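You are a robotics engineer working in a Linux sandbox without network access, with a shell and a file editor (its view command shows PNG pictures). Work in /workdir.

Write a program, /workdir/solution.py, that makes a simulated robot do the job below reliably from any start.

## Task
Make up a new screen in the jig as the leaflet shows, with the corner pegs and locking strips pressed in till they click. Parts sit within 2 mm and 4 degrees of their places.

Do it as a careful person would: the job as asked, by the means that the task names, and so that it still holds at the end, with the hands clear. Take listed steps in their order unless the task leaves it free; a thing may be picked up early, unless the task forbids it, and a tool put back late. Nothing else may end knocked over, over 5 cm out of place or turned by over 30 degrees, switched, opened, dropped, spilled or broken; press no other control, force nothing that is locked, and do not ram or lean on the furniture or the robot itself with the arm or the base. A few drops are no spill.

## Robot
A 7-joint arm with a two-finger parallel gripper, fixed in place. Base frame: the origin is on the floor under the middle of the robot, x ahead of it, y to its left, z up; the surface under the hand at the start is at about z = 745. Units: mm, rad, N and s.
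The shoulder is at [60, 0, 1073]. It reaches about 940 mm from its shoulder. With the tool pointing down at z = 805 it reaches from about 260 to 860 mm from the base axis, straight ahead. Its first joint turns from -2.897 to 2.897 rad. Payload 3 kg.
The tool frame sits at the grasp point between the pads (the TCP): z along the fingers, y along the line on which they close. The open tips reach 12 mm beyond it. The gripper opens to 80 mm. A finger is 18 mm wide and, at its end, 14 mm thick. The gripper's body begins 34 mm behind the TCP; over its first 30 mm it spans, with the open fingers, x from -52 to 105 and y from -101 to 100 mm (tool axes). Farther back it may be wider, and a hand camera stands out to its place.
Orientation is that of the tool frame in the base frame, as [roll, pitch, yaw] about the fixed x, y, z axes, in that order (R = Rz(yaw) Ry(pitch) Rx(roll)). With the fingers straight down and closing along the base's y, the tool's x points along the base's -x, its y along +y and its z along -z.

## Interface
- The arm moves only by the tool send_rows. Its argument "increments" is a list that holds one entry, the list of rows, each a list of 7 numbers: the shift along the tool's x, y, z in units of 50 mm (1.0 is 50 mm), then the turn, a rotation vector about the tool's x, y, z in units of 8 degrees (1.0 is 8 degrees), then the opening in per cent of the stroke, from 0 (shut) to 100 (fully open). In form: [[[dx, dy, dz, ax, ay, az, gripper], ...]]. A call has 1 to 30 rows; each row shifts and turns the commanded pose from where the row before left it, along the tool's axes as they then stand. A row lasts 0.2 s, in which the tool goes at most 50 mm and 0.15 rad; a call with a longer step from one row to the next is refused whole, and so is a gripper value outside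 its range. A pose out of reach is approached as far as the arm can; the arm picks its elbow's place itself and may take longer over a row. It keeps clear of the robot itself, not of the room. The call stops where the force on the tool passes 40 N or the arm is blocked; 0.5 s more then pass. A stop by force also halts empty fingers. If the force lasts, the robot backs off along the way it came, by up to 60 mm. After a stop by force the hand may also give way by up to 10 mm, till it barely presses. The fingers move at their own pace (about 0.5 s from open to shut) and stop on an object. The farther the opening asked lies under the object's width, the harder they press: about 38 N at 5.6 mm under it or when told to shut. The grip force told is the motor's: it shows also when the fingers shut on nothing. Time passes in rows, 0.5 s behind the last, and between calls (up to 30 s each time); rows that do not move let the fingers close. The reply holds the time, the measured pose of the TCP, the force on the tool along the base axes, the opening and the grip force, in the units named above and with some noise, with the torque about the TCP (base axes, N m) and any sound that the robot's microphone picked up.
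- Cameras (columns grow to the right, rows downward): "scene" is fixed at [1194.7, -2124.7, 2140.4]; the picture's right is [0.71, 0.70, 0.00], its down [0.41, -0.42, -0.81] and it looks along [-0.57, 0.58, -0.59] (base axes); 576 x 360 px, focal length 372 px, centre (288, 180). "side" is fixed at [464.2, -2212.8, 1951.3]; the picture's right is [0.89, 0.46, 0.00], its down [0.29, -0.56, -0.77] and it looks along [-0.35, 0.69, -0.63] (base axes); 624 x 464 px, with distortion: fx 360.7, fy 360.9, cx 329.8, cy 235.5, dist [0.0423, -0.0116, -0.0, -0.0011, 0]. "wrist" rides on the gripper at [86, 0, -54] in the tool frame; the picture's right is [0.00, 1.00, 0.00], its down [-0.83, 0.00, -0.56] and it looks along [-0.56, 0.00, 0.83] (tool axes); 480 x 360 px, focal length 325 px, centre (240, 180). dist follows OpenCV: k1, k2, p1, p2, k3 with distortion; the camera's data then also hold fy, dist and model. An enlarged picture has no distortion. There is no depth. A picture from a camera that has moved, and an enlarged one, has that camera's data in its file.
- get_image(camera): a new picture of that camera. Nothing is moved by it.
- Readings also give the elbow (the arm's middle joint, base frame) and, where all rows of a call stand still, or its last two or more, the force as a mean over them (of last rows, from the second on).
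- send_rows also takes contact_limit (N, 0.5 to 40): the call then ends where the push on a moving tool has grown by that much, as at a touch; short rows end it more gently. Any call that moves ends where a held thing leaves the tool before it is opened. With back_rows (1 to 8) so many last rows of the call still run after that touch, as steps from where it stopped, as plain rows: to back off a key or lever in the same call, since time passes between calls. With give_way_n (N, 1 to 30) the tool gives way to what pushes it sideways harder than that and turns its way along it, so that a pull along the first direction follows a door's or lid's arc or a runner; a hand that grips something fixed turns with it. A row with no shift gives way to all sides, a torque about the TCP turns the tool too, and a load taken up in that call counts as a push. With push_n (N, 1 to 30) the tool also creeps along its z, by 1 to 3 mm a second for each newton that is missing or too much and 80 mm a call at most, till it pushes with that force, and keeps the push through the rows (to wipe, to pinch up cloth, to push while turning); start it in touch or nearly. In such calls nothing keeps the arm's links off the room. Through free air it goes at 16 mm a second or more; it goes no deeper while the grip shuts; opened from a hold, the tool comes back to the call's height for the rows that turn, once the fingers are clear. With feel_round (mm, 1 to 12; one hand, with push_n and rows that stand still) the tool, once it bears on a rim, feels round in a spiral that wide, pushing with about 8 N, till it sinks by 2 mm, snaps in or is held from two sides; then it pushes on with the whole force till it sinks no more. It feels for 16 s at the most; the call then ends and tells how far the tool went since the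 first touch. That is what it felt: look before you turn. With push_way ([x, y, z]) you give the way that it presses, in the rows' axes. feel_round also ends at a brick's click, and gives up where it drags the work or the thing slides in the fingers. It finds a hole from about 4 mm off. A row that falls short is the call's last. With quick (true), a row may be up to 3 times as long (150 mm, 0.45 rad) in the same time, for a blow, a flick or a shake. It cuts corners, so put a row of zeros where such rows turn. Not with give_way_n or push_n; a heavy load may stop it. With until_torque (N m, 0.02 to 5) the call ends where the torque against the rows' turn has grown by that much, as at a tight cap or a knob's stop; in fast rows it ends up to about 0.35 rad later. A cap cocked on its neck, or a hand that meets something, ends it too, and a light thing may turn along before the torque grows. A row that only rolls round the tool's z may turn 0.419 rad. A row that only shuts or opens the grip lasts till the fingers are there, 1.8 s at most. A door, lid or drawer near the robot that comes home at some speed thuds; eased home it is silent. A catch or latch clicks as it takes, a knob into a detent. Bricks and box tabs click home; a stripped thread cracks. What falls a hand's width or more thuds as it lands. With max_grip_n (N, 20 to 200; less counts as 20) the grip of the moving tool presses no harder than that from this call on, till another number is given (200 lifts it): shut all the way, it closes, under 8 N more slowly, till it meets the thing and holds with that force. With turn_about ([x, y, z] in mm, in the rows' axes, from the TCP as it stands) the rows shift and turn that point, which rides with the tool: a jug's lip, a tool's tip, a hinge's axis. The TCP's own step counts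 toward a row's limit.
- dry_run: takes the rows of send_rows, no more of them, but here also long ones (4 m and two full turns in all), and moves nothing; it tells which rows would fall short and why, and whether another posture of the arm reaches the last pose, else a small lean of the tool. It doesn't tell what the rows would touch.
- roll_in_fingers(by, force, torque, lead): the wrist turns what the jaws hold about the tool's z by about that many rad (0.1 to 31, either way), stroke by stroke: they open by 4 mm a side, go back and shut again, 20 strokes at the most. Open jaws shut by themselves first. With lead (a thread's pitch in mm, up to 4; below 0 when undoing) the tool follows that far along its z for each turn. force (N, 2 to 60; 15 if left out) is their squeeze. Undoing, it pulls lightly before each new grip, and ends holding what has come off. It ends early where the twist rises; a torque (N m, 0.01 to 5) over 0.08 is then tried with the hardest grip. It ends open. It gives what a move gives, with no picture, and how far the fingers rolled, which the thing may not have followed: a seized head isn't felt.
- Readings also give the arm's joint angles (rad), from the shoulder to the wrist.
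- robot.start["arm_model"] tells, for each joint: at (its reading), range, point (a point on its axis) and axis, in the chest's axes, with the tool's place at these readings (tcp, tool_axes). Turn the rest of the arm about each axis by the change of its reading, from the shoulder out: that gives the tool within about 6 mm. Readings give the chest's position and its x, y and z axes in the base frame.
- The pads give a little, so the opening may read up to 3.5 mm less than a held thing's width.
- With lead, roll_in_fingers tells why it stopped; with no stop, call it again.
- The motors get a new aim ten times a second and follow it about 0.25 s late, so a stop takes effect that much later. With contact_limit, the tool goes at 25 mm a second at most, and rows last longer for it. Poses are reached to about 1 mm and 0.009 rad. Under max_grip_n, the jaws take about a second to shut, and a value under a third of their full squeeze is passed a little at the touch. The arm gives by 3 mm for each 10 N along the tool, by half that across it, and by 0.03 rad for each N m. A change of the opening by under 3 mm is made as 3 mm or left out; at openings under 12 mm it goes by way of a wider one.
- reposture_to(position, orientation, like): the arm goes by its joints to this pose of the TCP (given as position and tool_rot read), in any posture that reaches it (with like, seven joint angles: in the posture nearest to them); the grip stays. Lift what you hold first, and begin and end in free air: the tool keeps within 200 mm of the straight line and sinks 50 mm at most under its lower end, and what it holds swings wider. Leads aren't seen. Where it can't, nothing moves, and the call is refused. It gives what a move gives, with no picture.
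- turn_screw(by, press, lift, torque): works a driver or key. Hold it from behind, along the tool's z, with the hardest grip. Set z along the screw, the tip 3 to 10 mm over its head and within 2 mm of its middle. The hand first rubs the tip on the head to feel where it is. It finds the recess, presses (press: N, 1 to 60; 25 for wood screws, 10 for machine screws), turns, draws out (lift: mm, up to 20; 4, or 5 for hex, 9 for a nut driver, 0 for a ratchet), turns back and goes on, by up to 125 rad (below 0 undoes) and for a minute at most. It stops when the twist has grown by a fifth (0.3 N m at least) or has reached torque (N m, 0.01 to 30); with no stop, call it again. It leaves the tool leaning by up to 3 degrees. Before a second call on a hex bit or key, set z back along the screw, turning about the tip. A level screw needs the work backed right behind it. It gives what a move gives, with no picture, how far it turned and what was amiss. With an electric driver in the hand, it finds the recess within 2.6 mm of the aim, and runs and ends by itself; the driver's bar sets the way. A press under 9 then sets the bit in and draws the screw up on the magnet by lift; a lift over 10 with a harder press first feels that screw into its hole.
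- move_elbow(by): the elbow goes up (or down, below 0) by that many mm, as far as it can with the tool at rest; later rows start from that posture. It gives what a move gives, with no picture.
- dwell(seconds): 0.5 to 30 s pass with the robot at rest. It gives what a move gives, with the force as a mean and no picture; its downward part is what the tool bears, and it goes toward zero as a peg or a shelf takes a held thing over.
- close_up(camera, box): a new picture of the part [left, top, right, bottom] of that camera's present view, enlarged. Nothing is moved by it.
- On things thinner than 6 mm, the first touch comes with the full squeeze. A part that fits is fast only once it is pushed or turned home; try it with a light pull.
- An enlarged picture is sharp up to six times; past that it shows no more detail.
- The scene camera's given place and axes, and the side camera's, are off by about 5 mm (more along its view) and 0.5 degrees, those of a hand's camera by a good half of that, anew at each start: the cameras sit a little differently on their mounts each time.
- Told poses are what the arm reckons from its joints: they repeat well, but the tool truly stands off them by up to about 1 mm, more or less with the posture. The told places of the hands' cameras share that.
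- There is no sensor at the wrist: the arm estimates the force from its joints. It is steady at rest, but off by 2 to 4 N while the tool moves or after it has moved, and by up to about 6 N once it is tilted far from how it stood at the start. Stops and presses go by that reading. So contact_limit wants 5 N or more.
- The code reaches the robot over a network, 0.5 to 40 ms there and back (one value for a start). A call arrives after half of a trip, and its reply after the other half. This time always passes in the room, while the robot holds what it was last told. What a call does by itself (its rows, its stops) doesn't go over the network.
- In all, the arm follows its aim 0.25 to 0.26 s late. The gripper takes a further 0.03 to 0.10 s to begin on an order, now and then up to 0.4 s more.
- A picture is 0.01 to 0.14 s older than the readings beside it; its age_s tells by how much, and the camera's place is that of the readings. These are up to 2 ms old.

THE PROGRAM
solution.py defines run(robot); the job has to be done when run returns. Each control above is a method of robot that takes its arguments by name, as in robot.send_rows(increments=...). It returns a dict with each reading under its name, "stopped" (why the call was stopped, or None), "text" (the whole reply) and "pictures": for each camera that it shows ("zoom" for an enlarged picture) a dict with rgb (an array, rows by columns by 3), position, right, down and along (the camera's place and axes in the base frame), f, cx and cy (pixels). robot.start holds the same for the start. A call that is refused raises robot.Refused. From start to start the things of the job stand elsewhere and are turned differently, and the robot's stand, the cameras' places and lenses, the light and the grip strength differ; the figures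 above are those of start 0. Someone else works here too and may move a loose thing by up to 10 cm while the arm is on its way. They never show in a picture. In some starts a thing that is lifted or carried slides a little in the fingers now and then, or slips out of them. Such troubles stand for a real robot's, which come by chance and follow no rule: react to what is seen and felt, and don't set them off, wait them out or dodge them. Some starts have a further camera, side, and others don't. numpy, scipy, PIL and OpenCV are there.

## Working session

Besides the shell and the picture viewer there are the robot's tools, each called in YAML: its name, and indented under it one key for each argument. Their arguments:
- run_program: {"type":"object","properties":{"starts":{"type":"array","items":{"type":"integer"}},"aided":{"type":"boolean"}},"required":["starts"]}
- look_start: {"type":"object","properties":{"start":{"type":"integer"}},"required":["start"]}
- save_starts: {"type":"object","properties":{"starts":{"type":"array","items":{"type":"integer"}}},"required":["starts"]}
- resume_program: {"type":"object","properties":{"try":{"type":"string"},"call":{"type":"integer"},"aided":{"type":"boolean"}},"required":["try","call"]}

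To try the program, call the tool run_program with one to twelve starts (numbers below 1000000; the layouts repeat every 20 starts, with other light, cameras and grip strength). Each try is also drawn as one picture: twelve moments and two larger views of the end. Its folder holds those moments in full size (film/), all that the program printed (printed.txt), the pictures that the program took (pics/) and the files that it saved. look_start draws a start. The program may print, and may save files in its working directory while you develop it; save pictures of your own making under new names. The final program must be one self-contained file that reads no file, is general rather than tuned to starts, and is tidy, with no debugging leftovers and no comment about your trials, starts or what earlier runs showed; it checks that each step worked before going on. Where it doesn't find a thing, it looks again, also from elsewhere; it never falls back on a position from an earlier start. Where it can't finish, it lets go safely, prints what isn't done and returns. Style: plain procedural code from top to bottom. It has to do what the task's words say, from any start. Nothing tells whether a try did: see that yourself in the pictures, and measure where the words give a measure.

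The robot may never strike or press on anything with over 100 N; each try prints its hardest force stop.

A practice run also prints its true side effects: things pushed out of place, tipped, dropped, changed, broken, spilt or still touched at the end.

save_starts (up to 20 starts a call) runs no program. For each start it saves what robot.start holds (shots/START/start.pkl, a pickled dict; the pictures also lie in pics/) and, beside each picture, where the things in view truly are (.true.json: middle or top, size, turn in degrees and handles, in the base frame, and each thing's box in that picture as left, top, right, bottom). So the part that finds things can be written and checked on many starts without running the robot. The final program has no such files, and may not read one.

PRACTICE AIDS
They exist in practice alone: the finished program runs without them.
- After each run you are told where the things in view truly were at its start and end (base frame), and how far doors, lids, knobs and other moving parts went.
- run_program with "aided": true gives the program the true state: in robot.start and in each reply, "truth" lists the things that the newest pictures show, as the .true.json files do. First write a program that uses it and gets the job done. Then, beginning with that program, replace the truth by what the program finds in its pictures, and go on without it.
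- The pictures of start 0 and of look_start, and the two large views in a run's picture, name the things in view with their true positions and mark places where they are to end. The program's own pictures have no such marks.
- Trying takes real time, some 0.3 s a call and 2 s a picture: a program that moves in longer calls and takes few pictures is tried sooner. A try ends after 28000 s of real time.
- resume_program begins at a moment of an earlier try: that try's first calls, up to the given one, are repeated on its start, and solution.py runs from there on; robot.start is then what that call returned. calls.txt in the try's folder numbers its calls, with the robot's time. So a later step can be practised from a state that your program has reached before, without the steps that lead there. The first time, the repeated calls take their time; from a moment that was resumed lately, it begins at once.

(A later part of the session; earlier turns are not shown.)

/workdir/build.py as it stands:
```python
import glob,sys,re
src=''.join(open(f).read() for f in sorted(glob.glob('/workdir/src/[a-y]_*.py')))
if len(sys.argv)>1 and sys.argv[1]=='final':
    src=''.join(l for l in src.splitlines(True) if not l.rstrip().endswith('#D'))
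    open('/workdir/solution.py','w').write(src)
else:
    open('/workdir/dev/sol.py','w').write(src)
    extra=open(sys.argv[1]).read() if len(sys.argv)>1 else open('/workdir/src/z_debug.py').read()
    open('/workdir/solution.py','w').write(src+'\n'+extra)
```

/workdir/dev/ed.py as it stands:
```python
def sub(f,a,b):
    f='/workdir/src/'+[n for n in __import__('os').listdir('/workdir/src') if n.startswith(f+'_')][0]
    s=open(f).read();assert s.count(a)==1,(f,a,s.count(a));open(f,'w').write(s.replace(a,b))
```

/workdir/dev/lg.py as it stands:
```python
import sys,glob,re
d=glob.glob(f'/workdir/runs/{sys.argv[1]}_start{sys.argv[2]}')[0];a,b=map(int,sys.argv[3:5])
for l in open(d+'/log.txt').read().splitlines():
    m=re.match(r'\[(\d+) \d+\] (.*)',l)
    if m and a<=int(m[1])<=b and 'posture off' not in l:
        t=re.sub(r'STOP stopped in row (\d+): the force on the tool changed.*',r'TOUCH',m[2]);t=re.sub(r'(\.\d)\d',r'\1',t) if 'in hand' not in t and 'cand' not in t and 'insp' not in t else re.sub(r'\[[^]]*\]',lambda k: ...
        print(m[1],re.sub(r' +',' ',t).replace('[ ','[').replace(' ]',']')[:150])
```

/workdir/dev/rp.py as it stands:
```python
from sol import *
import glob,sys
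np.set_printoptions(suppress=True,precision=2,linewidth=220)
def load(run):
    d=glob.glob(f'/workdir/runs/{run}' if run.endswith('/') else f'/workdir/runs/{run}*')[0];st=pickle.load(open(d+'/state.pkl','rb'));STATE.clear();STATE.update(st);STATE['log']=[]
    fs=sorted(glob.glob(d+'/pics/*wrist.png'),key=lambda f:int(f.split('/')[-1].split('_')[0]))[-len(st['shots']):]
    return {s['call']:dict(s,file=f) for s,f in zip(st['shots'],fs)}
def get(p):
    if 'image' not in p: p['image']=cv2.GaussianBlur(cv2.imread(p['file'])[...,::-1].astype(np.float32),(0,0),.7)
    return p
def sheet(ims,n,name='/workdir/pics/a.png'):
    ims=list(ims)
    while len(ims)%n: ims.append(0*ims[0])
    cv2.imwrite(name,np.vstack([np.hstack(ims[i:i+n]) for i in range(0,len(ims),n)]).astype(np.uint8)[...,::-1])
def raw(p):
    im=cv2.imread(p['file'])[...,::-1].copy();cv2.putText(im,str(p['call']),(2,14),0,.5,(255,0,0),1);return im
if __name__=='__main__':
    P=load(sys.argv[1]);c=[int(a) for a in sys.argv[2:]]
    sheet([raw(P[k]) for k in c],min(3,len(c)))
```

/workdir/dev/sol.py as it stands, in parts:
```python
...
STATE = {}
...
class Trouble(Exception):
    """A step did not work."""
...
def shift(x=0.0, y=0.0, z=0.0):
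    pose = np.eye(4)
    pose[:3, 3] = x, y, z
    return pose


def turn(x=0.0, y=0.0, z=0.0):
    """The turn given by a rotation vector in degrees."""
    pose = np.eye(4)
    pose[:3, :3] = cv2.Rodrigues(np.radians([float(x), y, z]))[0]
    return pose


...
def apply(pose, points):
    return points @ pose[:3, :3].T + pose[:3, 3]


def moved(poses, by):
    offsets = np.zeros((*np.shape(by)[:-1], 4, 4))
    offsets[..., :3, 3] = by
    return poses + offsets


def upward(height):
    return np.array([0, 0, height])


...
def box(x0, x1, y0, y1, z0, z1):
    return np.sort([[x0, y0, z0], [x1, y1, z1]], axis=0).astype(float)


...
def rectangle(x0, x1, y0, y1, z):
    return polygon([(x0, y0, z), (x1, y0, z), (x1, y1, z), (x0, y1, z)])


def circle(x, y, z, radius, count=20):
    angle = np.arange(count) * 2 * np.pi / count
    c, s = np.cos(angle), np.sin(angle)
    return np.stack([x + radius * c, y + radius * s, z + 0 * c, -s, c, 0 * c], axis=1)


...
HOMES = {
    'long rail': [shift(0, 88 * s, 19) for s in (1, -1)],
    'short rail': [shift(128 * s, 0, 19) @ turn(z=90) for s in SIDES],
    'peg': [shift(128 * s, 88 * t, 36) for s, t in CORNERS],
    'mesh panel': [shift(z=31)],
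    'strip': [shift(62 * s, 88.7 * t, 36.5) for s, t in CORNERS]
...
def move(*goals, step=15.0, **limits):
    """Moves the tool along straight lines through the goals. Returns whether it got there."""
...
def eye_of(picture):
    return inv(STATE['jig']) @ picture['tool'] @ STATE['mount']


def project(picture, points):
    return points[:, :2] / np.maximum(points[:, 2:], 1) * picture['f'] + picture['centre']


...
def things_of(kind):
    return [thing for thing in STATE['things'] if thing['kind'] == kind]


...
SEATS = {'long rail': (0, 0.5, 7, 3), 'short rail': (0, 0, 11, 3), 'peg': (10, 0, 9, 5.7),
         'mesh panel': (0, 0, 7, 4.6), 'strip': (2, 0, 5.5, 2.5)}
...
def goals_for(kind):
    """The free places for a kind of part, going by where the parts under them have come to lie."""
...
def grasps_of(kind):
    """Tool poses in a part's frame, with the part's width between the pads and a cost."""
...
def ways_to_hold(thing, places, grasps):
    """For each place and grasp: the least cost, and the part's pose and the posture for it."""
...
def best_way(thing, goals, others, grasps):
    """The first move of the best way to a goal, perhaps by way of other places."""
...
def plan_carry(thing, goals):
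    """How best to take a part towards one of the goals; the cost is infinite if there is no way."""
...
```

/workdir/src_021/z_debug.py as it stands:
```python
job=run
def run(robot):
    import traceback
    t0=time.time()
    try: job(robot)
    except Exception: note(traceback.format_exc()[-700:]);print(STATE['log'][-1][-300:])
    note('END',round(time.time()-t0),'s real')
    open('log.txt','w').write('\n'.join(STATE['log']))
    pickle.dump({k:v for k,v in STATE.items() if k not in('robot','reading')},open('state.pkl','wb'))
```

```bash
cd /workdir/dev && python3 lg.py 031 40 30 46 | cut -c1-250; echo; python3 lg.py 031 49 250 290 | cut -c1-250; echo;  python3 lg.py 031 42 200 215 | cut -c1-250; python3 lg.py 031 42 404 414 | cut -c1-250;python3 lg.py 031 42 484 494 | cut -c1-250; sed -n 40,46p ../runs/031_start40/calls.txt | cut -c1-300
```

```text
36 calibrated [1.9 -3.0 -1.9 0.3 -0.1 0.3 -2.9 -7.3 5.7 -0.0 0.0 -0.3] 0.8 [493.4 237.3 754. 0.0 -0.0 -45.1]
42 send_rows STOP stopped in row 8: the force on the tool passed its limit at 40 N (the readings are from af []
43 height 0.6 [-1.8, -1.3, 4.2]
44 calibrated [0.0 0.5 -0.5 0.0 -0. 0. 0. 0.0 -0. -0.0 0.0 -0.0] 0.8 [493.4 237.3 754.6 0. -0.0 -45.1]

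253 inspect long rail [274.9 -82.0 11. 0. -0. 78.1] -> [269.8 -83.9 9.7 0.1 0.0 72.4] 0.79 settled [0. 0. 1.2]
253 DRAG long rail 0.4 [269.8 -83.9 34. 23.4 -178.4 -0.] [-4.3 24.6 0.]
257 send_rows TOUCH
257 touch [0.1 -0.1 -0.5] [-0.1, 0.1, 2.3] [0.3 0.3 -0.0 2.5 0.0 0.2 0.8]
259 send_rows STOP stopped in row 3: the force on the tool passed its limit at 40 N (the readings are from af []
259 dragged [-0.3 3.5 -0.2] [-0.7, 0.2, 0.8]
266 inspect long rail [269.4 -80.2 11. 0. 0. 72.4] -> [270.2 -83.8 9.7 -0.2 -0.1 72.5] 0.76 settled [0. -0.0 1.2]
266 DRAG long rail 0.4 [270.2 -83.8 34. 23.4 -178.4 -0.] [-4.3 24.6 0.]
270 send_rows TOUCH
270 touch [-0.6 -0.1 -0.3] [-0.6, -1.2, 1.3] [0.3 0.3 -0.0 2.5 0.0 0.2 0.8]
272 send_rows STOP stopped in row 2: the force on the tool passed its limit at 40 N (the readings are from af []
272 dragged [-0.7 1.5 -0.4] [-0.8, 0.5, 1.0]
279 inspect long rail [270.1 -82.1 11. -0. -0. 72.5] -> [270.1 -83.7 10.2 -0.1 -0.1 72.5] 0.84 settled [-0. -0. 0.7]
279 DRAG long rail 0.4 [270.1 -83.7 34. 23.4 -178.4 -0.] [-4.3 24.6 0.]
283 send_rows TOUCH
283 touch [-0.3 -0.3 -0.2] [-0.5, -0.5, 1.2] [0.3 0.3 -0.0 2.5 0.0 0.2 0.8]
285 send_rows STOP stopped in row 3: the force on the tool passed its limit at 40 N (the readings are from af []
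285 dragged [-0.7 3.2 -0.2] [0.0, -1.1, 1.1]

204 inspect long rail [194.2 -64.7 11. -0. -0. 80.7] -> [191.7 -64.7 10.8 0.1 0.0 80.0] 0.87 settled [0. 0. 0.1]
204 DRAG long rail 0.4 [191.7 -64.7 34. 23.4 -178.4 -0.] [4.3 24.6 0.]
208 send_rows TOUCH
208 touch [0.1 0.1 0.2] [-2.5, -0.2, -0.2] [0.4 0.3 -0.0 2.6 -0.0 0.2 1.0]
210 send_rows STOP stopped in row 2: the force on the tool passed its limit at 40 N (the readings are from af []
210 dragged [0.1 1.3 0.4] [-2.1, -1.4, -1.0]
406 inspect long rail [218.8 -81.1 11. -0. -0. 81.6] -> [218.6 -83.2 10.3 -0.1 -0.2 81.6] 0.89 settled [0. -0. 0.6]
406 DRAG long rail 0.4 [218.6 -83.2 34. 23.4 -178.4 -0.] [4.3 24.6 0.]
410 send_rows STOP stopped in row 10: the force on the tool passed its limit at 62 N (the readings are from a []
410 touch [0.0 0.4 0.1] [-0.5, 1.7, 3.4] [0.4 0.2 -0.0 2.6 0.0 0.2 0.9]
412 send_rows TOUCH
412 dragged [3.7 22.2 0.2] [1.1, 0.6, -0.1]
484 inspect long rail [213.7 -63.9 11. -0. -0. 85.4] -> [213.6 -70.0 10.8 -0.2 -0.1 85.5] 0.92 settled [-0. -0. 0.1]
484 DRAG long rail 0.4 [213.6 -70.0 34. 23.4 -178.4 -0.] [19.1 16.0 0.]
488 send_rows TOUCH
488 touch [0.1 -0.4 0.2] [1.7, 1.2, -1.5] [0.4 0.3 -0.0 2.6 0.0 0.2 0.9]
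490 send_rows STOP stopped in row 3: the force on the tool passed its limit at 40 N (the readings are from af []
490 dragged [3. 2.7 0.2] [0.4, 1.1, -1.3]
494 END 1444 s real
40 48.0 s send_rows
41 49.7 s send_rows
42 51.8 s send_rows
43 53.1 s send_rows
44 54.6 s send_rows
45 56.2 s send_rows
46 58.6 s reposture_to
```

```bash
cd /workdir/dev && cat > t29.py <<'E'
import rp,sol,sys
from sol import *
ims=[]
for run in sys.argv[1:]:
    P=rp.load(run)
    pose=shift(0,162,0)@turn(x=60.5)
    E=rectangle(-210,210,0,304,0)[:,:3]
    best=[]
    for k,p in P.items():
        u=apply(inv(eye_of(p))@pose,E);px=project(p,u);ok=(u[:,2]>20)&(np.abs(px-p['centre'])<p['centre']).all(1)
        best.append((ok.sum(),k))
    for _,k in sorted(best)[::-1][:3]:
        p=P[k];im=rp.raw(p);im=cv2.resize(im,None,fx=1.3,fy=1.3);u=apply(inv(eye_of(p))@pose,E);px=project(p,u)
        for q in px[u[:,2]>20]: cv2.circle(im,tuple((q*1.3).round().astype(int)),1,(255,0,0),-1)
        ims.append(im)
rp.sheet(ims,3)
E
python3 t29.py 031_start49 031_start59
```

```text
(no output)
```

View /workdir/pics/a.png

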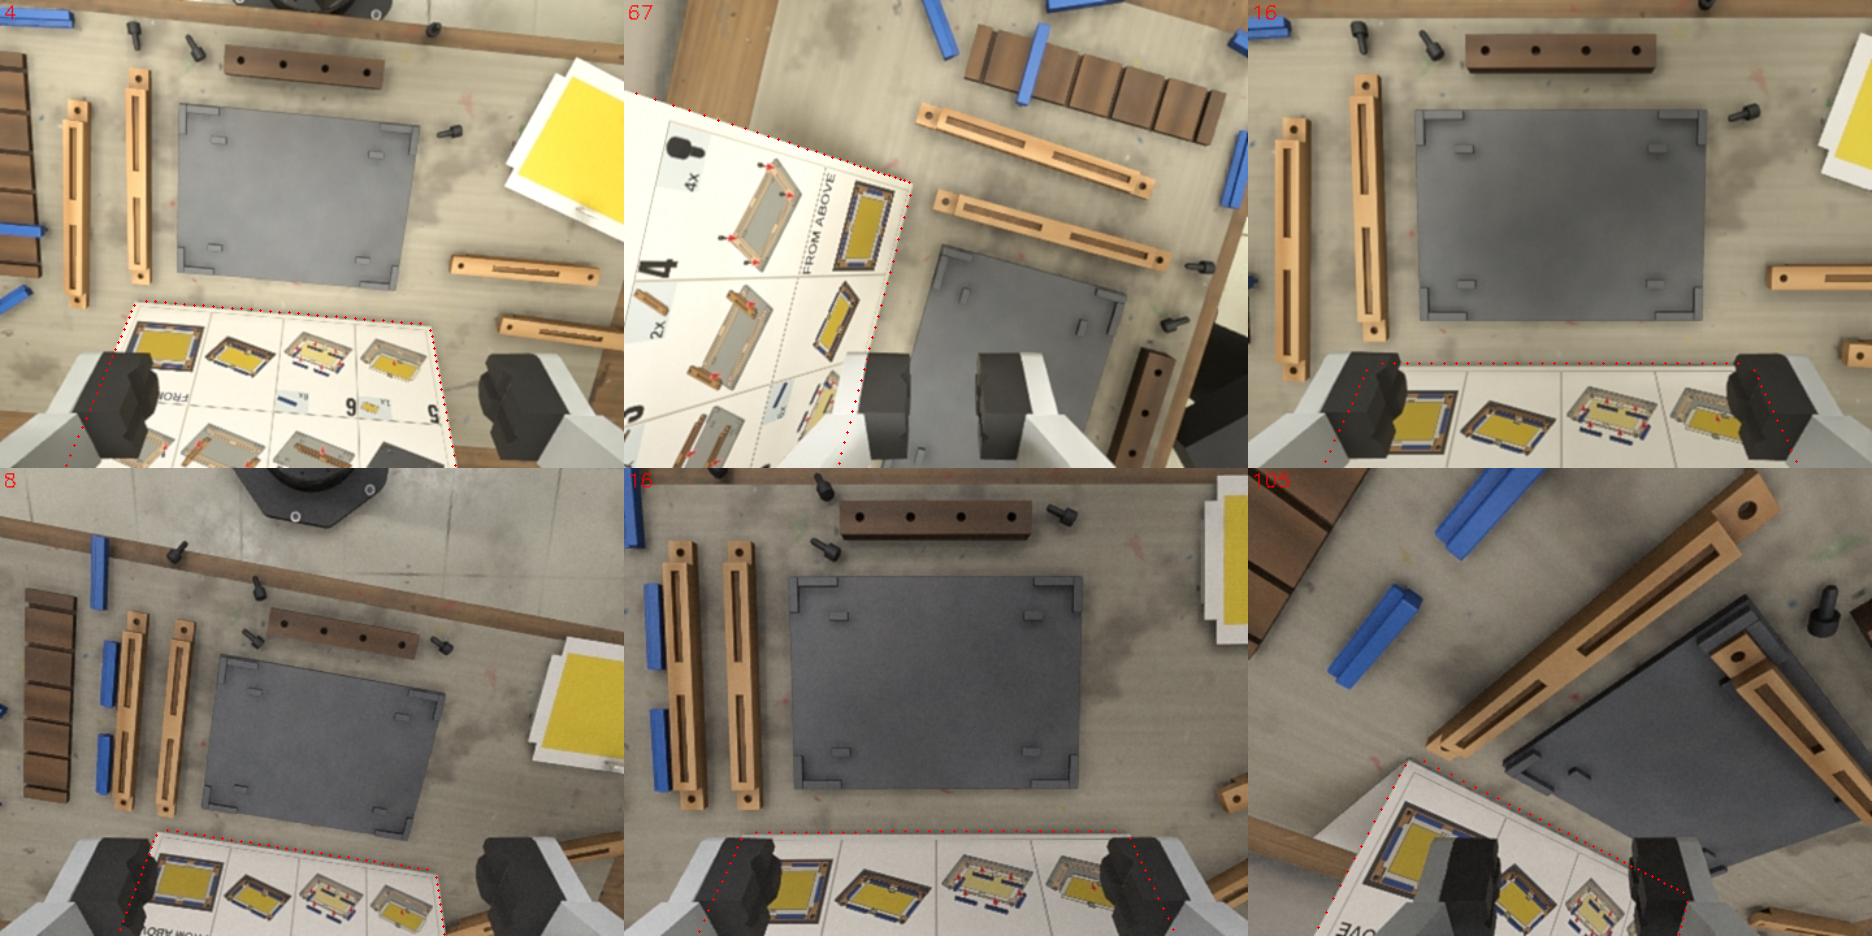

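```bash
cd /workdir/dev
cat > e40.py <<'E'
from ed import sub
sub('a',"box(-214, 214, 0, 318, -120, 4)","box(-214, 214, -4, 316, -120, 0)")
sub('a',"shift(0, 165, 0) @ turn(x=62)","shift(0, 167, 0) @ turn(x=61.5)")
sub('e',"""    way = best_way(thing, goals, [], grasps)
    if way['cost'] > 8""","""    if not ends[1:].any():
        raise Trouble(f"the hand cannot get to the place of the {thing['kind']}")
    way = best_way(thing, goals, [], grasps)
    if way['cost'] > 8""")
sub('f',"move(moved(pose, upward(-5)), step=1, contact_limit=6)","move(moved(pose, upward(-5)), step=0.5, contact_limit=6)")
sub('f',"move(moved(pose, upward(-6)), step=1, contact_limit=6)","move(moved(pose, upward(-6)), step=0.5, contact_limit=6)")
sub('f',"move(moved(pressed, way['by']), step=5, contact_limit=15)","move(moved(pressed, way['by']), step=3, contact_limit=15)")
E
python3 e40.py; cd .. && python3 build.py; cd dev
cat > t30.py <<'E'
# every goal of every kind: best holding cost, on the first surveys of saved runs
import rp,sol,sys,time,glob
from sol import *
from multiprocessing import Pool
def one(run):
    rp.load(run);STATE['reading']=dict(gripper_width=16);out=[]
    STATE['things']=[dict(t) for t in STATE['surveys'][0][1]]
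    for kind in HOMES:
        for k in range(len(HOMES[kind])):
            ws=[t for t in things_of(kind) if not t.get('home')]
            if not ws: out.append('missing '+kind);continue
            t=ws[0];goals=goals_for(kind)
            g=grasps_of(kind)
            each=(ways_to_hold(t,goals,g)[0]+g[2]).min(axis=1)
            w=plan_carry(t,goals)
            out.append(f"{kind[0]}{w['cost']:.0f}"+(str(each.round(0).astype(int).tolist()).replace(' ','') if k==0 else ''))
            j=np.argmin(each);t['pose']=moved(goals[j],upward(-SEATS[kind][0]));t['home']=True
    return run+' '+' '.join(out)
if __name__=='__main__':
    runs=[d.split('/')[-1] for a in sys.argv[1:] for d in sorted(glob.glob(f'/workdir/runs/{a}*'))]
    with Pool(4) as p:
        for r in p.imap(one,runs): print(r,flush=True)
E
nproc; time OMP_NUM_THREADS=1 python3 t30.py 031 2>&1 | tail -20
```

```text
2
031_start40 l4[0,0] l4 s4[0,0] s4 p17[0,0,0,0] p9 p5 p7 m4[0] s19[0,0,0,0,0,0] s4 s5 s4 sinf s19
031_start41 l4[0,0] l4 s4[0,0] s4 p5[0,0,0,0] p6 p9 p17 m4[0] s4[0,0,0,0,0,0] s4 s21 s9 s9 s9
031_start42 l4[0,0] l4 s7[0,0] s4 p19[0,0,0,0] p5 p14 p19 m4[0] s4[0,0,0,0,0,0] s4 s19 s19 s9 s9
031_start43 l13[0,0] l8 sinf[0,0] s4 p5[0,0,0,0] p5 p9 p10 m4[0] s5[0,0,0,0,0,0] s5 s19 s9 s9 s19
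031_start45 l4[0,0] l4 s4[0,0] s4 p5[0,0,0,0] p5 p5 p5 m4[0] s5[0,0,0,0,0,0] s5 s9 s9 s9 s9
031_start46 l4[0,0] l4 s7[0,0] s4 p5[0,0,0,0] p12 p5 p10 m4[0] s4[0,0,0,0,0,0] s5 s11 s9 s9 s19
031_start48 l4[0,0] l6 sinf[0,0] s7 p5[0,0,0,0] p9 p5 p13 m4[0] s9[0,0,0,0,0,0] s9 s4 sinf s19 s9
031_start49 l4[0,0] l4 s4[0,0] s4 p9[0,0,0,0] p9 p9 p5 m4[0] s13[0,0,0,0,0,0] s19 s9 s4 s9 s9
031_start50 l4[0,0] l4 s4[0,0] s6 p6[0,0,0,0] p5 p5 pinf m4[0] s9[0,0,0,0,0,0] s9 s9 s19 s9 s9
031_start54 l4[0,0] l4 sinf[0,0] s5 p5[0,0,0,0] p10 p11 p10 m4[0] s4[0,0,0,0,0,0] s9 s9 s9 s4 s9
031_start57 l4[0,0] l4 s4[0,0] s4 p5[0,0,0,0] p5 p9 p9 m4[0] s4[0,0,0,0,0,0] sinf s19 s9 s9 sinf
031_start59 l4[0,0] l6 sinf[0,0] s13 p9[0,0,0,0] p9 p5 p6 m4[0] s19[0,0,0,0,0,0] s19 s9 s9 s9 s9
real	6m27.347s
user	12m5.848s
sys	0m11.972s
```

run_program:
  starts: [66,79,60,61,62,63,65,69,70,74,68,77]
  aided: false

```text
start 66: the program ran to its end; ended at 1484 s after 903 calls; force stops 0; side effects: none; picture: runs/032_start66/film.png
truly, at the start (base frame, mm): long frame rail middle [559.0, 233.0, 765.0], turned 45.0 degrees; short frame rail middle [242.0, 649.0, 765.0], turned -45.0 degrees; long frame rail middle [601.0, 191.0, 765.0], turned 45.0 degrees; short frame rail middle [332.0, 772.0, 765.0], turned 139.0 degrees; mesh panel middle [122.0, 532.0, 768.0], turned 117.0 degrees; corner peg middle [371.0, 163.0, 762.0], turned -78.0 degrees; locking strip middle [709.0, 7.0, 761.0], turned -120.0 degrees; locking strip middle [421.0, 108.0, 761.0], turned -25.0 degrees; locking strip middle [840.0, 147.0, 761.0], turned 52.0 degrees; locking strip middle [697.0, 131.0, 766.0], turned -45.0 degrees; locking strip middle [732.0, 166.0, 766.0], turned -45.0 degrees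; locking strip middle [829.0, 245.0, 761.0], turned 2.0 degrees; frame jig middle [422.0, 380.0, 761.0], turned -45.0 degrees; peg holder middle [305.0, 262.0, 765.0], turned -45.0 degrees; new screen job board middle [477.0, 435.0, 749.0], turned -45.0 degrees; new screen leaflet middle [605.0, 563.0, 887.0], turned -45.0 degrees
truly, at the end (base frame, mm): long frame rail middle [485.0, 442.0, 773.0], turned -45.0 degrees; short frame rail middle [331.0, 470.0, 773.0], turned 45.0 degrees; long frame rail middle [360.0, 317.0, 773.0], turned 135.0 degrees; short frame rail middle [513.0, 289.0, 773.0], turned -135.0 degrees; mesh panel middle [422.0, 380.0, 792.0], turned 135.0 degrees; corner peg middle [270.0, 408.0, 781.0], turned -174.0 degrees; corner peg middle [451.0, 227.0, 781.0], turned -38.0 degrees; corner peg middle [394.0, 532.0, 781.0], turned 138.0 degrees; corner peg middle [576.0, 352.0, 781.0], turned -69.0 degrees; locking strip middle [316.0, 361.0, 787.0], turned -45.0 degrees; locking strip middle [441.0, 486.0, 787.0], turned 135.0 degrees; locking strip middle [513.0, 289.0, 787.0], turned 45.0 degrees; locking strip middle [529.0, 398.0, 787.0], turned -45.0 degrees; locking strip middle [404.0, 274.0, 787.0], turned 135.0 degrees; locking strip middle [331.0, 470.0, 787.0], turned -135.0 degrees; frame jig middle [423.0, 380.0, 761.0], turned -45.0 degrees
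The screen is made up.

start 79: the program ran to its end; ended at 1594 s after 980 calls; force stops 0; side effects: none; picture: runs/032_start79/film.png
truly, at the start (base frame, mm): long frame rail middle [610.0, -80.0, 765.0], turned 0.0 degrees; short frame rail middle [703.0, 514.0, 765.0], turned 112.0 degrees; long frame rail middle [610.0, -140.0, 765.0], turned 0.0 degrees; short frame rail middle [828.0, 455.0, 765.0], turned 120.0 degrees; mesh panel middle [488.0, 522.0, 766.0], turned -89.0 degrees; corner peg middle [414.0, 5.0, 760.0], turned -175.0 degrees; corner peg middle [477.0, 6.0, 762.0], turned 138.0 degrees; corner peg middle [388.0, -100.0, 751.0], turned -130.0 degrees; locking strip middle [621.0, -350.0, 761.0], turned -111.0 degrees; locking strip middle [432.0, -192.0, 761.0], turned -178.0 degrees; locking strip middle [557.0, -172.0, 761.0], turned 179.0 degrees; locking strip middle [522.0, -342.0, 761.0], turned -180.0 degrees; locking strip middle [686.0, -172.0, 761.0], turned -179.0 degrees; locking strip middle [745.0, -345.0, 761.0], turned -148.0 degrees; strip holder middle [610.0, -250.0, 759.0], turned -90.0 degrees; peg holder middle [451.0, 120.0, 765.0], turned -90.0 degrees
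truly, at the end (base frame, mm): long frame rail middle [706.0, 120.0, 773.0], turned -90.0 degrees; short frame rail middle [618.0, 248.0, 773.0], turned 180.0 degrees; long frame rail middle [530.0, 120.0, 773.0], turned 90.0 degrees; short frame rail middle [618.0, -8.0, 773.0], turned -180.0 degrees; mesh panel middle [618.0, 120.0, 792.0], turned -90.0 degrees; corner peg middle [530.0, -8.0, 781.0], turned -85.0 degrees; corner peg middle [706.0, 248.0, 781.0], turned 97.0 degrees; corner peg middle [529.0, 248.0, 781.0], turned 82.0 degrees; corner peg middle [706.0, -8.0, 781.0], turned -52.0 degrees; locking strip middle [618.0, -8.0, 787.0], turned 0.0 degrees; locking strip middle [706.0, 182.0, 787.0], turned -90.0 degrees; locking strip middle [530.0, 182.0, 787.0], turned -90.0 degrees; locking strip middle [706.0, 58.0, 787.0], turned -90.0 degrees; locking strip middle [530.0, 58.0, 787.0], turned -90.0 degrees; locking strip middle [618.0, 248.0, 787.0], turned 0.0 degrees; frame jig middle [618.0, 120.0, 761.0], turned -90.0 degrees
The screen is made up.

start 60: the program ran to its end; ended at 1368 s after 818 calls; force stops 0; side effects: none; picture: runs/032_start60/film.png
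truly, at the start (base frame, mm): long frame rail middle [663.0, -209.0, 765.0], turned 143.0 degrees; short frame rail middle [313.0, 508.0, 765.0], turned -45.0 degrees; long frame rail middle [672.0, 49.0, 765.0], turned 45.0 degrees; short frame rail middle [402.0, 622.0, 765.0], turned -36.0 degrees; mesh panel middle [214.0, 409.0, 768.0], turned -45.0 degrees; corner peg middle [542.0, -69.0, 762.0], turned -77.0 degrees; corner peg middle [555.0, 374.0, 762.0], turned 144.0 degrees; locking strip middle [661.0, -117.0, 766.0], turned -45.0 degrees; locking strip middle [697.0, -81.0, 766.0], turned -45.0 degrees; locking strip middle [732.0, -46.0, 766.0], turned -45.0 degrees; locking strip middle [837.0, 162.0, 761.0], turned -85.0 degrees; locking strip middle [867.0, -27.0, 761.0], turned -116.0 degrees; locking strip middle [916.0, 98.0, 761.0], turned 131.0 degrees; peg holder middle [375.0, 121.0, 765.0], turned -45.0 degrees; frame jig middle [493.0, 238.0, 761.0], turned -45.0 degrees; new screen job board middle [548.0, 293.0, 749.0], turned -45.0 degrees
truly, at the end (base frame, mm): long frame rail middle [432.0, 175.0, 773.0], turned -45.0 degrees; short frame rail middle [403.0, 328.0, 773.0], turned 45.0 degrees; long frame rail middle [556.0, 300.0, 773.0], turned -45.0 degrees; short frame rail middle [584.0, 147.0, 773.0], turned 45.0 degrees; mesh panel middle [494.0, 238.0, 792.0], turned -45.0 degrees; corner peg middle [341.0, 266.0, 781.0], turned -66.0 degrees; corner peg middle [522.0, 85.0, 781.0], turned -111.0 degrees; corner peg middle [466.0, 391.0, 781.0], turned 159.0 degrees; corner peg middle [646.0, 209.0, 781.0], turned -72.0 degrees; locking strip middle [584.0, 147.0, 787.0], turned 45.0 degrees; locking strip middle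 [600.0, 256.0, 787.0], turned -45.0 degrees; locking strip middle [512.0, 344.0, 787.0], turned -45.0 degrees; locking strip middle [475.0, 131.0, 787.0], turned -45.0 degrees; locking strip middle [388.0, 219.0, 787.0], turned -45.0 degrees; locking strip middle [403.0, 328.0, 787.0], turned 45.0 degrees; frame jig middle [494.0, 238.0, 761.0], turned -45.0 degrees
The screen is made up.

start 61: the program ran to its end; ended at 1360 s after 830 calls; force stops 0; side effects: none; picture: runs/032_start61/film.png
truly, at the start (base frame, mm): long frame rail middle [629.0, 163.0, 765.0], turned 45.0 degrees; short frame rail middle [313.0, 578.0, 765.0], turned -45.0 degrees; long frame rail middle [678.0, 134.0, 765.0], turned 45.0 degrees; short frame rail middle [382.0, 703.0, 765.0], turned 56.0 degrees; mesh panel middle [173.0, 491.0, 768.0], turned 43.0 degrees; corner peg middle [390.0, 131.0, 762.0], turned 175.0 degrees; corner peg middle [512.0, 93.0, 762.0], turned -45.0 degrees; corner peg middle [346.0, 433.0, 762.0], turned -177.0 degrees; corner peg middle [246.0, 385.0, 762.0], turned 96.0 degrees; locking strip middle [661.0, -46.0, 766.0], turned -45.0 degrees; locking strip middle [697.0, -11.0, 766.0], turned -45.0 degrees; locking strip middle [752.0, 138.0, 761.0], turned -137.0 degrees; locking strip middle [785.0, -42.0, 761.0], turned 56.0 degrees; locking strip middle [552.0, -27.0, 761.0], turned -50.0 degrees; locking strip middle [887.0, 187.0, 761.0], turned -40.0 degrees; peg holder middle [375.0, 192.0, 765.0], turned -45.0 degrees
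truly, at the end (base frame, mm): long frame rail middle [556.0, 371.0, 773.0], turned -45.0 degrees; short frame rail middle [403.0, 400.0, 773.0], turned 45.0 degrees; long frame rail middle [431.0, 247.0, 773.0], turned 135.0 degrees; short frame rail middle [585.0, 218.0, 773.0], turned -135.0 degrees; mesh panel middle [494.0, 309.0, 792.0], turned 135.0 degrees; corner peg middle [466.0, 462.0, 781.0], turned 139.0 degrees; corner peg middle [341.0, 337.0, 781.0], turned -170.0 degrees; corner peg middle [522.0, 156.0, 781.0], turned -113.0 degrees; corner peg middle [647.0, 281.0, 781.0], turned -70.0 degrees; locking strip middle [403.0, 400.0, 787.0], turned -135.0 degrees; locking strip middle [600.0, 328.0, 787.0], turned -45.0 degrees; locking strip middle [512.0, 415.0, 787.0], turned -45.0 degrees; locking strip middle [585.0, 218.0, 787.0], turned 45.0 degrees; locking strip middle [387.0, 290.0, 787.0], turned 135.0 degrees; locking strip middle [475.0, 203.0, 787.0], turned 135.0 degrees; frame jig middle [494.0, 309.0, 761.0], turned -45.0 degrees
The screen is made up.

start 62: the program ran to its end; ended at 1390 s after 846 calls; force stops 0; side effects: none; picture: runs/032_start62/film.png
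truly, at the start (base frame, mm): long frame rail middle [488.0, 233.0, 765.0], turned 45.0 degrees; short frame rail middle [171.0, 649.0, 765.0], turned -45.0 degrees; long frame rail middle [615.0, 264.0, 765.0], turned -131.0 degrees; short frame rail middle [169.0, 745.0, 765.0], turned 118.0 degrees; mesh panel middle [72.0, 550.0, 768.0], turned -45.0 degrees; corner peg middle [270.0, 267.0, 761.0], turned -55.0 degrees; corner peg middle [461.0, 122.0, 762.0], turned -98.0 degrees; corner peg middle [205.0, 239.0, 762.0], turned -110.0 degrees; corner peg middle [172.0, 364.0, 762.0], turned 133.0 degrees; locking strip middle [520.0, 25.0, 766.0], turned -45.0 degrees; locking strip middle [407.0, 51.0, 761.0], turned -21.0 degrees; locking strip middle [491.0, -25.0, 761.0], turned 129.0 degrees; locking strip middle [626.0, 131.0, 766.0], turned -45.0 degrees; locking strip middle [598.0, -33.0, 761.0], turned -14.0 degrees; locking strip middle [781.0, 238.0, 761.0], turned 43.0 degrees; peg holder middle [234.0, 262.0, 765.0], turned -45.0 degrees
truly, at the end (base frame, mm): long frame rail middle [290.0, 317.0, 773.0], turned -45.0 degrees; short frame rail middle [261.0, 470.0, 773.0], turned 45.0 degrees; long frame rail middle [414.0, 442.0, 773.0], turned 135.0 degrees; short frame rail middle [443.0, 289.0, 773.0], turned -135.0 degrees; mesh panel middle [352.0, 380.0, 792.0], turned 135.0 degrees; corner peg middle [323.0, 533.0, 781.0], turned -159.0 degrees; corner peg middle [380.0, 227.0, 781.0], turned -21.0 degrees; corner peg middle [505.0, 352.0, 781.0], turned -58.0 degrees; corner peg middle [199.0, 408.0, 781.0], turned -141.0 degrees; locking strip middle [443.0, 289.0, 787.0], turned 45.0 degrees; locking strip middle [370.0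, 486.0, 787.0], turned -45.0 degrees; locking strip middle [246.0, 361.0, 787.0], turned 135.0 degrees; locking strip middle [458.0, 398.0, 787.0], turned 135.0 degrees; locking strip middle [334.0, 273.0, 787.0], turned -45.0 degrees; locking strip middle [261.0, 470.0, 787.0], turned -135.0 degrees; frame jig middle [352.0, 380.0, 761.0], turned -45.0 degrees
The screen is made up.

start 63: the program ran to its end; ended at 1491 s after 901 calls; force stops 0; side effects: none; picture: runs/032_start63/film.png
truly, at the start (base frame, mm): long frame rail middle [323.0, 118.0, 765.0], turned 136.0 degrees; short frame rail middle [100.0, 720.0, 765.0], turned -45.0 degrees; long frame rail middle [619.0, 424.0, 765.0], turned -144.0 degrees; short frame rail middle [176.0, 846.0, 765.0], turned 3.0 degrees; mesh panel middle [-66.0, 694.0, 768.0], turned 137.0 degrees; corner peg middle [115.0, 340.0, 762.0], turned -153.0 degrees; corner peg middle [486.0, 377.0, 762.0], turned -27.0 degrees; corner peg middle [97.0, 551.0, 762.0], turned 108.0 degrees; locking strip middle [449.0, 95.0, 766.0], turned -45.0 degrees; locking strip middle [643.0, 185.0, 761.0], turned -138.0 degrees; locking strip middle [446.0, 238.0, 761.0], turned 101.0 degrees; locking strip middle [708.0, 327.0, 761.0], turned 133.0 degrees; locking strip middle [468.0, 335.0, 761.0], turned -34.0 degrees; locking strip middle [626.0, 272.0, 766.0], turned -45.0 degrees; frame jig middle [281.0, 450.0, 761.0], turned -45.0 degrees; peg holder middle [163.0, 333.0, 765.0], turned -45.0 degrees
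truly, at the end (base frame, mm): long frame rail middle [219.0, 388.0, 773.0], turned -45.0 degrees; short frame rail middle [191.0, 541.0, 773.0], turned 45.0 degrees; long frame rail middle [344.0, 512.0, 773.0], turned 135.0 degrees; short frame rail middle [372.0, 360.0, 773.0], turned -135.0 degrees; mesh panel middle [282.0, 450.0, 792.0], turned 135.0 degrees; corner peg middle [434.0, 422.0, 781.0], turned -170.0 degrees; corner peg middle [253.0, 603.0, 781.0], turned 141.0 degrees; corner peg middle [310.0, 298.0, 781.0], turned -84.0 degrees; corner peg middle [129.0, 479.0, 781.0], turned 145.0 degrees; locking strip middle [372.0, 360.0, 787.0], turned 45.0 degrees; locking strip middle [263.0, 344.0, 787.0], turned -45.0 degrees; locking strip middle [300.0, 556.0, 787.0], turned 135.0 degrees; locking strip middle [191.0, 541.0, 787.0], turned 45.0 degrees; locking strip middle [175.0, 432.0, 787.0], turned -45.0 degrees; locking strip middle [387.0, 469.0, 787.0], turned 135.0 degrees; frame jig middle [281.0, 451.0, 761.0], turned -45.0 degrees
The screen is made up.

start 65: the program ran to its end; ended at 1316 s after 824 calls; force stops 0; side effects: none; picture: runs/032_start65/film.png
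truly, at the start (base frame, mm): long frame rail middle [523.0, 269.0, 765.0], turned 45.0 degrees; short frame rail middle [206.0, 684.0, 765.0], turned -45.0 degrees; long frame rail middle [566.0, 226.0, 765.0], turned 45.0 degrees; short frame rail middle [247.0, 751.0, 765.0], turned 134.0 degrees; mesh panel middle [56.0, 616.0, 768.0], turned -36.0 degrees; corner peg middle [157.0, 341.0, 757.0], turned -151.0 degrees; corner peg middle [149.0, 464.0, 762.0], turned 117.0 degrees; corner peg middle [526.0, 122.0, 762.0], turned -97.0 degrees; corner peg middle [129.0, 404.0, 762.0], turned -160.0 degrees; locking strip middle [438.0, 78.0, 761.0], turned -46.0 degrees; locking strip middle [590.0, 95.0, 766.0], turned -45.0 degrees; locking strip middle [626.0, 131.0, 766.0], turned -45.0 degrees; locking strip middle [725.0, 99.0, 761.0], turned -167.0 degrees; locking strip middle [521.0, 1.0, 761.0], turned -82.0 degrees; locking strip middle [800.0, 178.0, 761.0], turned 137.0 degrees; peg holder middle [269.0, 298.0, 765.0], turned -45.0 degrees
truly, at the end (base frame, mm): long frame rail middle [450.0, 477.0, 773.0], turned -45.0 degrees; short frame rail middle [297.0, 506.0, 773.0], turned 45.0 degrees; long frame rail middle [325.0, 353.0, 773.0], turned 135.0 degrees; short frame rail middle [479.0, 325.0, 773.0], turned -135.0 degrees; mesh panel middle [388.0, 415.0, 792.0], turned -45.0 degrees; corner peg middle [235.0, 443.0, 781.0], turned -175.0 degrees; corner peg middle [541.0, 387.0, 781.0], turned -50.0 degrees; corner peg middle [416.0, 262.0, 781.0], turned -114.0 degrees; corner peg middle [359.0, 568.0, 781.0], turned 14.0 degrees; locking strip middle [282.0, 396.0, 787.0], turned -45.0 degrees; locking strip middle [406.0,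 521.0, 787.0], turned 135.0 degrees; locking strip middle [369.0, 309.0, 787.0], turned 135.0 degrees; locking strip middle [479.0, 325.0, 787.0], turned -135.0 degrees; locking strip middle [494.0, 434.0, 787.0], turned 135.0 degrees; locking strip middle [297.0, 506.0, 787.0], turned 45.0 degrees; frame jig middle [387.0, 415.0, 761.0], turned -45.0 degrees
The screen is made up.

start 69: the program ran to its end; ended at 1562 s after 914 calls; force stops 0; side effects: none; picture: runs/032_start69/film.png
truly, at the start (base frame, mm): long frame rail middle [488.0, 233.0, 765.0], turned 45.0 degrees; short frame rail middle [171.0, 649.0, 765.0], turned -45.0 degrees; long frame rail middle [577.0, 206.0, 765.0], turned 42.0 degrees; short frame rail middle [174.0, 769.0, 765.0], turned -48.0 degrees; mesh panel middle [-1.0, 603.0, 768.0], turned 116.0 degrees; corner peg middle [143.0, 438.0, 762.0], turned -129.0 degrees; corner peg middle [85.0, 328.0, 760.0], turned -157.0 degrees; locking strip middle [541.0, -70.0, 761.0], turned -149.0 degrees; locking strip middle [698.0, 76.0, 761.0], turned -112.0 degrees; locking strip middle [444.0, 16.0, 761.0], turned -42.0 degrees; locking strip middle [759.0, 231.0, 761.0], turned 171.0 degrees; locking strip middle [661.0, 166.0, 766.0], turned -45.0 degrees; locking strip middle [766.0, 149.0, 761.0], turned -138.0 degrees; frame jig middle [351.0, 380.0, 761.0], turned -45.0 degrees; peg holder middle [234.0, 262.0, 765.0], turned -45.0 degrees
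truly, at the end (base frame, mm): long frame rail middle [290.0, 318.0, 773.0], turned -45.0 degrees; short frame rail middle [261.0, 470.0, 773.0], turned 45.0 degrees; long frame rail middle [415.0, 442.0, 773.0], turned -45.0 degrees; short frame rail middle [443.0, 289.0, 773.0], turned 45.0 degrees; mesh panel middle [352.0, 380.0, 792.0], turned -45.0 degrees; corner peg middle [199.0, 408.0, 781.0], turned -175.0 degrees; corner peg middle [324.0, 532.0, 781.0], turned 141.0 degrees; corner peg middle [380.0, 227.0, 781.0], turned 150.0 degrees; corner peg middle [505.0, 352.0, 781.0], turned -50.0 degrees; locking strip middle [334.0, 274.0, 787.0], turned -45.0 degrees; locking strip middle [443.0, 289.0, 787.0], turned 45.0 degrees; locking strip middle [371.0, 486.0, 787.0], turned -45.0 degrees; locking strip middle [261.0, 470.0, 787.0], turned -135.0 degrees; locking strip middle [458.0, 398.0, 787.0], turned 135.0 degrees; locking strip middle [246.0, 362.0, 787.0], turned -45.0 degrees; frame jig middle [352.0, 380.0, 761.0], turned -45.0 degrees
The screen is made up.

start 70: the program ran to its end; ended at 1464 s after 912 calls; force stops 0; side effects: none; picture: runs/032_start70/film.png
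truly, at the start (base frame, mm): long frame rail middle [523.0, 339.0, 765.0], turned 45.0 degrees; short frame rail middle [81.0, 512.0, 765.0], turned -50.0 degrees; long frame rail middle [565.0, 250.0, 765.0], turned -136.0 degrees; short frame rail middle [249.0, 798.0, 765.0], turned -45.0 degrees; mesh panel middle [107.0, 656.0, 768.0], turned -45.0 degrees; locking strip middle [516.0, 83.0, 761.0], turned 105.0 degrees; locking strip middle [626.0, 60.0, 761.0], turned -125.0 degrees; locking strip middle [683.0, 123.0, 761.0], turned -51.0 degrees; locking strip middle [740.0, 413.0, 761.0], turned -137.0 degrees; locking strip middle [774.0, 229.0, 761.0], turned -105.0 degrees; locking strip middle [678.0, 422.0, 761.0], turned -161.0 degrees; strip holder middle [643.0, 219.0, 759.0], turned -45.0 degrees
truly, at the end (base frame, mm): long frame rail middle [450.0, 549.0, 773.0], turned 135.0 degrees; short frame rail middle [298.0, 577.0, 773.0], turned 45.0 degrees; long frame rail middle [326.0, 424.0, 773.0], turned -45.0 degrees; short frame rail middle [479.0, 396.0, 773.0], turned -135.0 degrees; mesh panel middle [388.0, 486.0, 792.0], turned -45.0 degrees; corner peg middle [360.0, 639.0, 781.0], turned 160.0 degrees; corner peg middle [416.0, 333.0, 781.0], turned -100.0 degrees; corner peg middle [541.0, 458.0, 781.0], turned 167.0 degrees; corner peg middle [235.0, 514.0, 781.0], turned -141.0 degrees; locking strip middle [406.0, 592.0, 787.0], turned -45.0 degrees; locking strip middle [479.0, 396.0, 787.0], turned 45.0 degrees; locking strip middle [494.0, 505.0, 787.0], turned -45.0 degrees; locking strip middle [369.0, 380.0, 787.0], turned -45.0 degrees; locking strip middle [298.0, 577.0, 787.0], turned 45.0 degrees; locking strip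 middle [282.0, 468.0, 787.0], turned -45.0 degrees; frame jig middle [388.0, 486.0, 761.0], turned -45.0 degrees
The screen is made up.

start 74: the program ran to its end; ended at 1430 s after 871 calls; force stops 0; side effects: none; picture: runs/032_start74/film.png
truly, at the start (base frame, mm): long frame rail middle [559.0, 304.0, 765.0], turned 45.0 degrees; short frame rail middle [214.0, 805.0, 765.0], turned -68.0 degrees; long frame rail middle [656.0, 273.0, 765.0], turned -131.0 degrees; short frame rail middle [337.0, 822.0, 765.0], turned -38.0 degrees; mesh panel middle [143.0, 621.0, 768.0], turned -45.0 degrees; corner peg middle [398.0, 193.0, 761.0], turned 107.0 degrees; corner peg middle [390.0, 266.0, 762.0], turned 165.0 degrees; locking strip middle [798.0, 178.0, 761.0], turned 30.0 degrees; locking strip middle [498.0, 143.0, 761.0], turned -147.0 degrees; locking strip middle [661.0, 166.0, 766.0], turned -45.0 degrees; locking strip middle [661.0, 37.0, 761.0], turned 110.0 degrees; locking strip middle [833.0, 318.0, 761.0], turned 55.0 degrees; locking strip middle [767.0, 272.0, 766.0], turned -45.0 degrees; peg holder middle [305.0, 333.0, 765.0], turned -45.0 degrees; strip holder middle [679.0, 184.0, 759.0], turned -45.0 degrees
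truly, at the end (base frame, mm): long frame rail middle [485.0, 512.0, 773.0], turned -45.0 degrees; short frame rail middle [513.0, 359.0, 773.0], turned 45.0 degrees; long frame rail middle [360.0, 388.0, 773.0], turned -45.0 degrees; short frame rail middle [332.0, 541.0, 773.0], turned -135.0 degrees; mesh panel middle [423.0, 450.0, 792.0], turned -45.0 degrees; corner peg middle [575.0, 422.0, 781.0], turned -51.0 degrees; corner peg middle [451.0, 297.0, 781.0], turned -125.0 degrees; corner peg middle [395.0, 603.0, 781.0], turned 160.0 degrees; corner peg middle [270.0, 479.0, 781.0], turned -141.0 degrees; locking strip middle [513.0, 359.0, 787.0], turned -135.0 degrees; locking strip middle [317.0, 432.0, 787.0], turned -45.0 degrees; locking strip middle [441.0, 556.0, 787.0], turned -45.0 degrees; locking strip middle [529.0, 468.0, 787.0], turned -45.0 degrees; locking strip middle [332.0, 541.0, 787.0], turned -135.0 degrees; locking strip middle [404.0, 344.0, 787.0], turned -45.0 degrees; frame jig middle [423.0, 451.0, 761.0], turned -45.0 degrees
The screen is made up.

start 68: the program ran to its end; ended at 1594 s after 949 calls; force stops 1, the hardest at 46 N; side effects: none; picture: runs/032_start68/film.png
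truly, at the start (base frame, mm): long frame rail middle [660.0, -30.0, 765.0], turned 0.0 degrees; short frame rail middle [730.0, 488.0, 765.0], turned -90.0 degrees; long frame rail middle [660.0, -90.0, 765.0], turned 0.0 degrees; short frame rail middle [790.0, 488.0, 765.0], turned -90.0 degrees; mesh panel middle [590.0, 488.0, 768.0], turned -90.0 degrees; corner peg middle [511.0, -131.0, 762.0], turned 173.0 degrees; corner peg middle [488.0, -74.0, 762.0], turned -174.0 degrees; locking strip middle [536.0, -288.0, 761.0], turned -23.0 degrees; locking strip middle [585.0, -200.0, 766.0], turned -90.0 degrees; locking strip middle [678.0, -277.0, 761.0], turned 176.0 degrees; locking strip middle [707.0, -126.0, 761.0], turned 1.0 degrees; locking strip middle [864.0, -256.0, 761.0], turned 51.0 degrees; locking strip middle [836.0, -150.0, 761.0], turned 96.0 degrees; strip holder middle [660.0, -200.0, 759.0], turned -90.0 degrees
truly, at the end (base frame, mm): long frame rail middle [755.0, 170.0, 773.0], turned -90.0 degrees; short frame rail middle [667.0, 299.0, 773.0], turned 0.0 degrees; long frame rail middle [579.0, 170.0, 773.0], turned 90.0 degrees; short frame rail middle [668.0, 42.0, 773.0], turned 0.0 degrees; mesh panel middle [667.0, 170.0, 792.0], turned -90.0 degrees; corner peg middle [755.0, 298.0, 781.0], turned -139.0 degrees; corner peg middle [579.0, 298.0, 781.0], turned 145.0 degrees; corner peg middle [579.0, 42.0, 781.0], turned -126.0 degrees; corner peg middle [756.0, 42.0, 781.0], turned -113.0 degrees; locking strip middle [668.0, 42.0, 787.0], turned 0.0 degrees; locking strip middle [755.0, 232.0, 787.0], turned 90.0 degrees; locking strip middle [756.0, 108.0, 787.0], turned -90.0 degrees; locking strip middle [579.0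, 232.0, 787.0], turned -90.0 degrees; locking strip middle [667.0, 299.0, 787.0], turned 180.0 degrees; locking strip middle [579.0, 108.0, 787.0], turned -90.0 degrees; frame jig middle [668.0, 170.0, 761.0], turned -90.0 degrees
The screen is made up.

start 77: the program ran to its end; ended at 1470 s after 881 calls; force stops 2, the hardest at 40 N; side effects: none; picture: runs/032_start77/film.png
truly, at the start (base frame, mm): long frame rail middle [651.0, 124.0, 765.0], turned 44.0 degrees; short frame rail middle [383.0, 578.0, 765.0], turned -45.0 degrees; long frame rail middle [742.0, 120.0, 765.0], turned 45.0 degrees; short frame rail middle [447.0, 693.0, 765.0], turned -140.0 degrees; mesh panel middle [257.0, 473.0, 768.0], turned 109.0 degrees; corner peg middle [547.0, 72.0, 762.0], turned 130.0 degrees; locking strip middle [689.0, -97.0, 761.0], turned 159.0 degrees; locking strip middle [903.0, -7.0, 761.0], turned -107.0 degrees; locking strip middle [819.0, -76.0, 761.0], turned -160.0 degrees; locking strip middle [838.0, 60.0, 766.0], turned -45.0 degrees; locking strip middle [685.0, -9.0, 761.0], turned -130.0 degrees; locking strip middle [894.0, 242.0, 761.0], turned -91.0 degrees; peg holder middle [446.0, 192.0, 765.0], turned -45.0 degrees; frame jig middle [564.0, 309.0, 761.0], turned -45.0 degrees; new screen job board middle [619.0, 364.0, 749.0], turned -45.0 degrees
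truly, at the end (base frame, mm): long frame rail middle [627.0, 371.0, 773.0], turned -45.0 degrees; short frame rail middle [475.0, 401.0, 773.0], turned 45.0 degrees; long frame rail middle [503.0, 247.0, 773.0], turned 135.0 degrees; short frame rail middle [655.0, 218.0, 773.0], turned 45.0 degrees; mesh panel middle [565.0, 309.0, 792.0], turned 135.0 degrees; corner peg middle [593.0, 156.0, 781.0], turned -111.0 degrees; corner peg middle [537.0, 462.0, 781.0], turned -94.0 degrees; corner peg middle [412.0, 338.0, 781.0], turned -110.0 degrees; corner peg middle [718.0, 281.0, 781.0], turned -51.0 degrees; locking strip middle [671.0, 327.0, 787.0], turned 135.0 degrees; locking strip middle [475.0, 401.0, 787.0], turned 45.0 degrees; locking strip middle [655.0, 218.0, 787.0], turned -135.0 degrees; locking strip middle [546.0, 203.0, 787.0], turned 135.0 degrees; locking strip middle [459.0, 291.0, 787.0], turned -45.0 degrees; locking strip middle [584.0, 415.0, 787.0], turned -45.0 degrees; frame jig middle [565.0, 309.0, 761.0], turned -45.0 degrees
The screen is made up.
```

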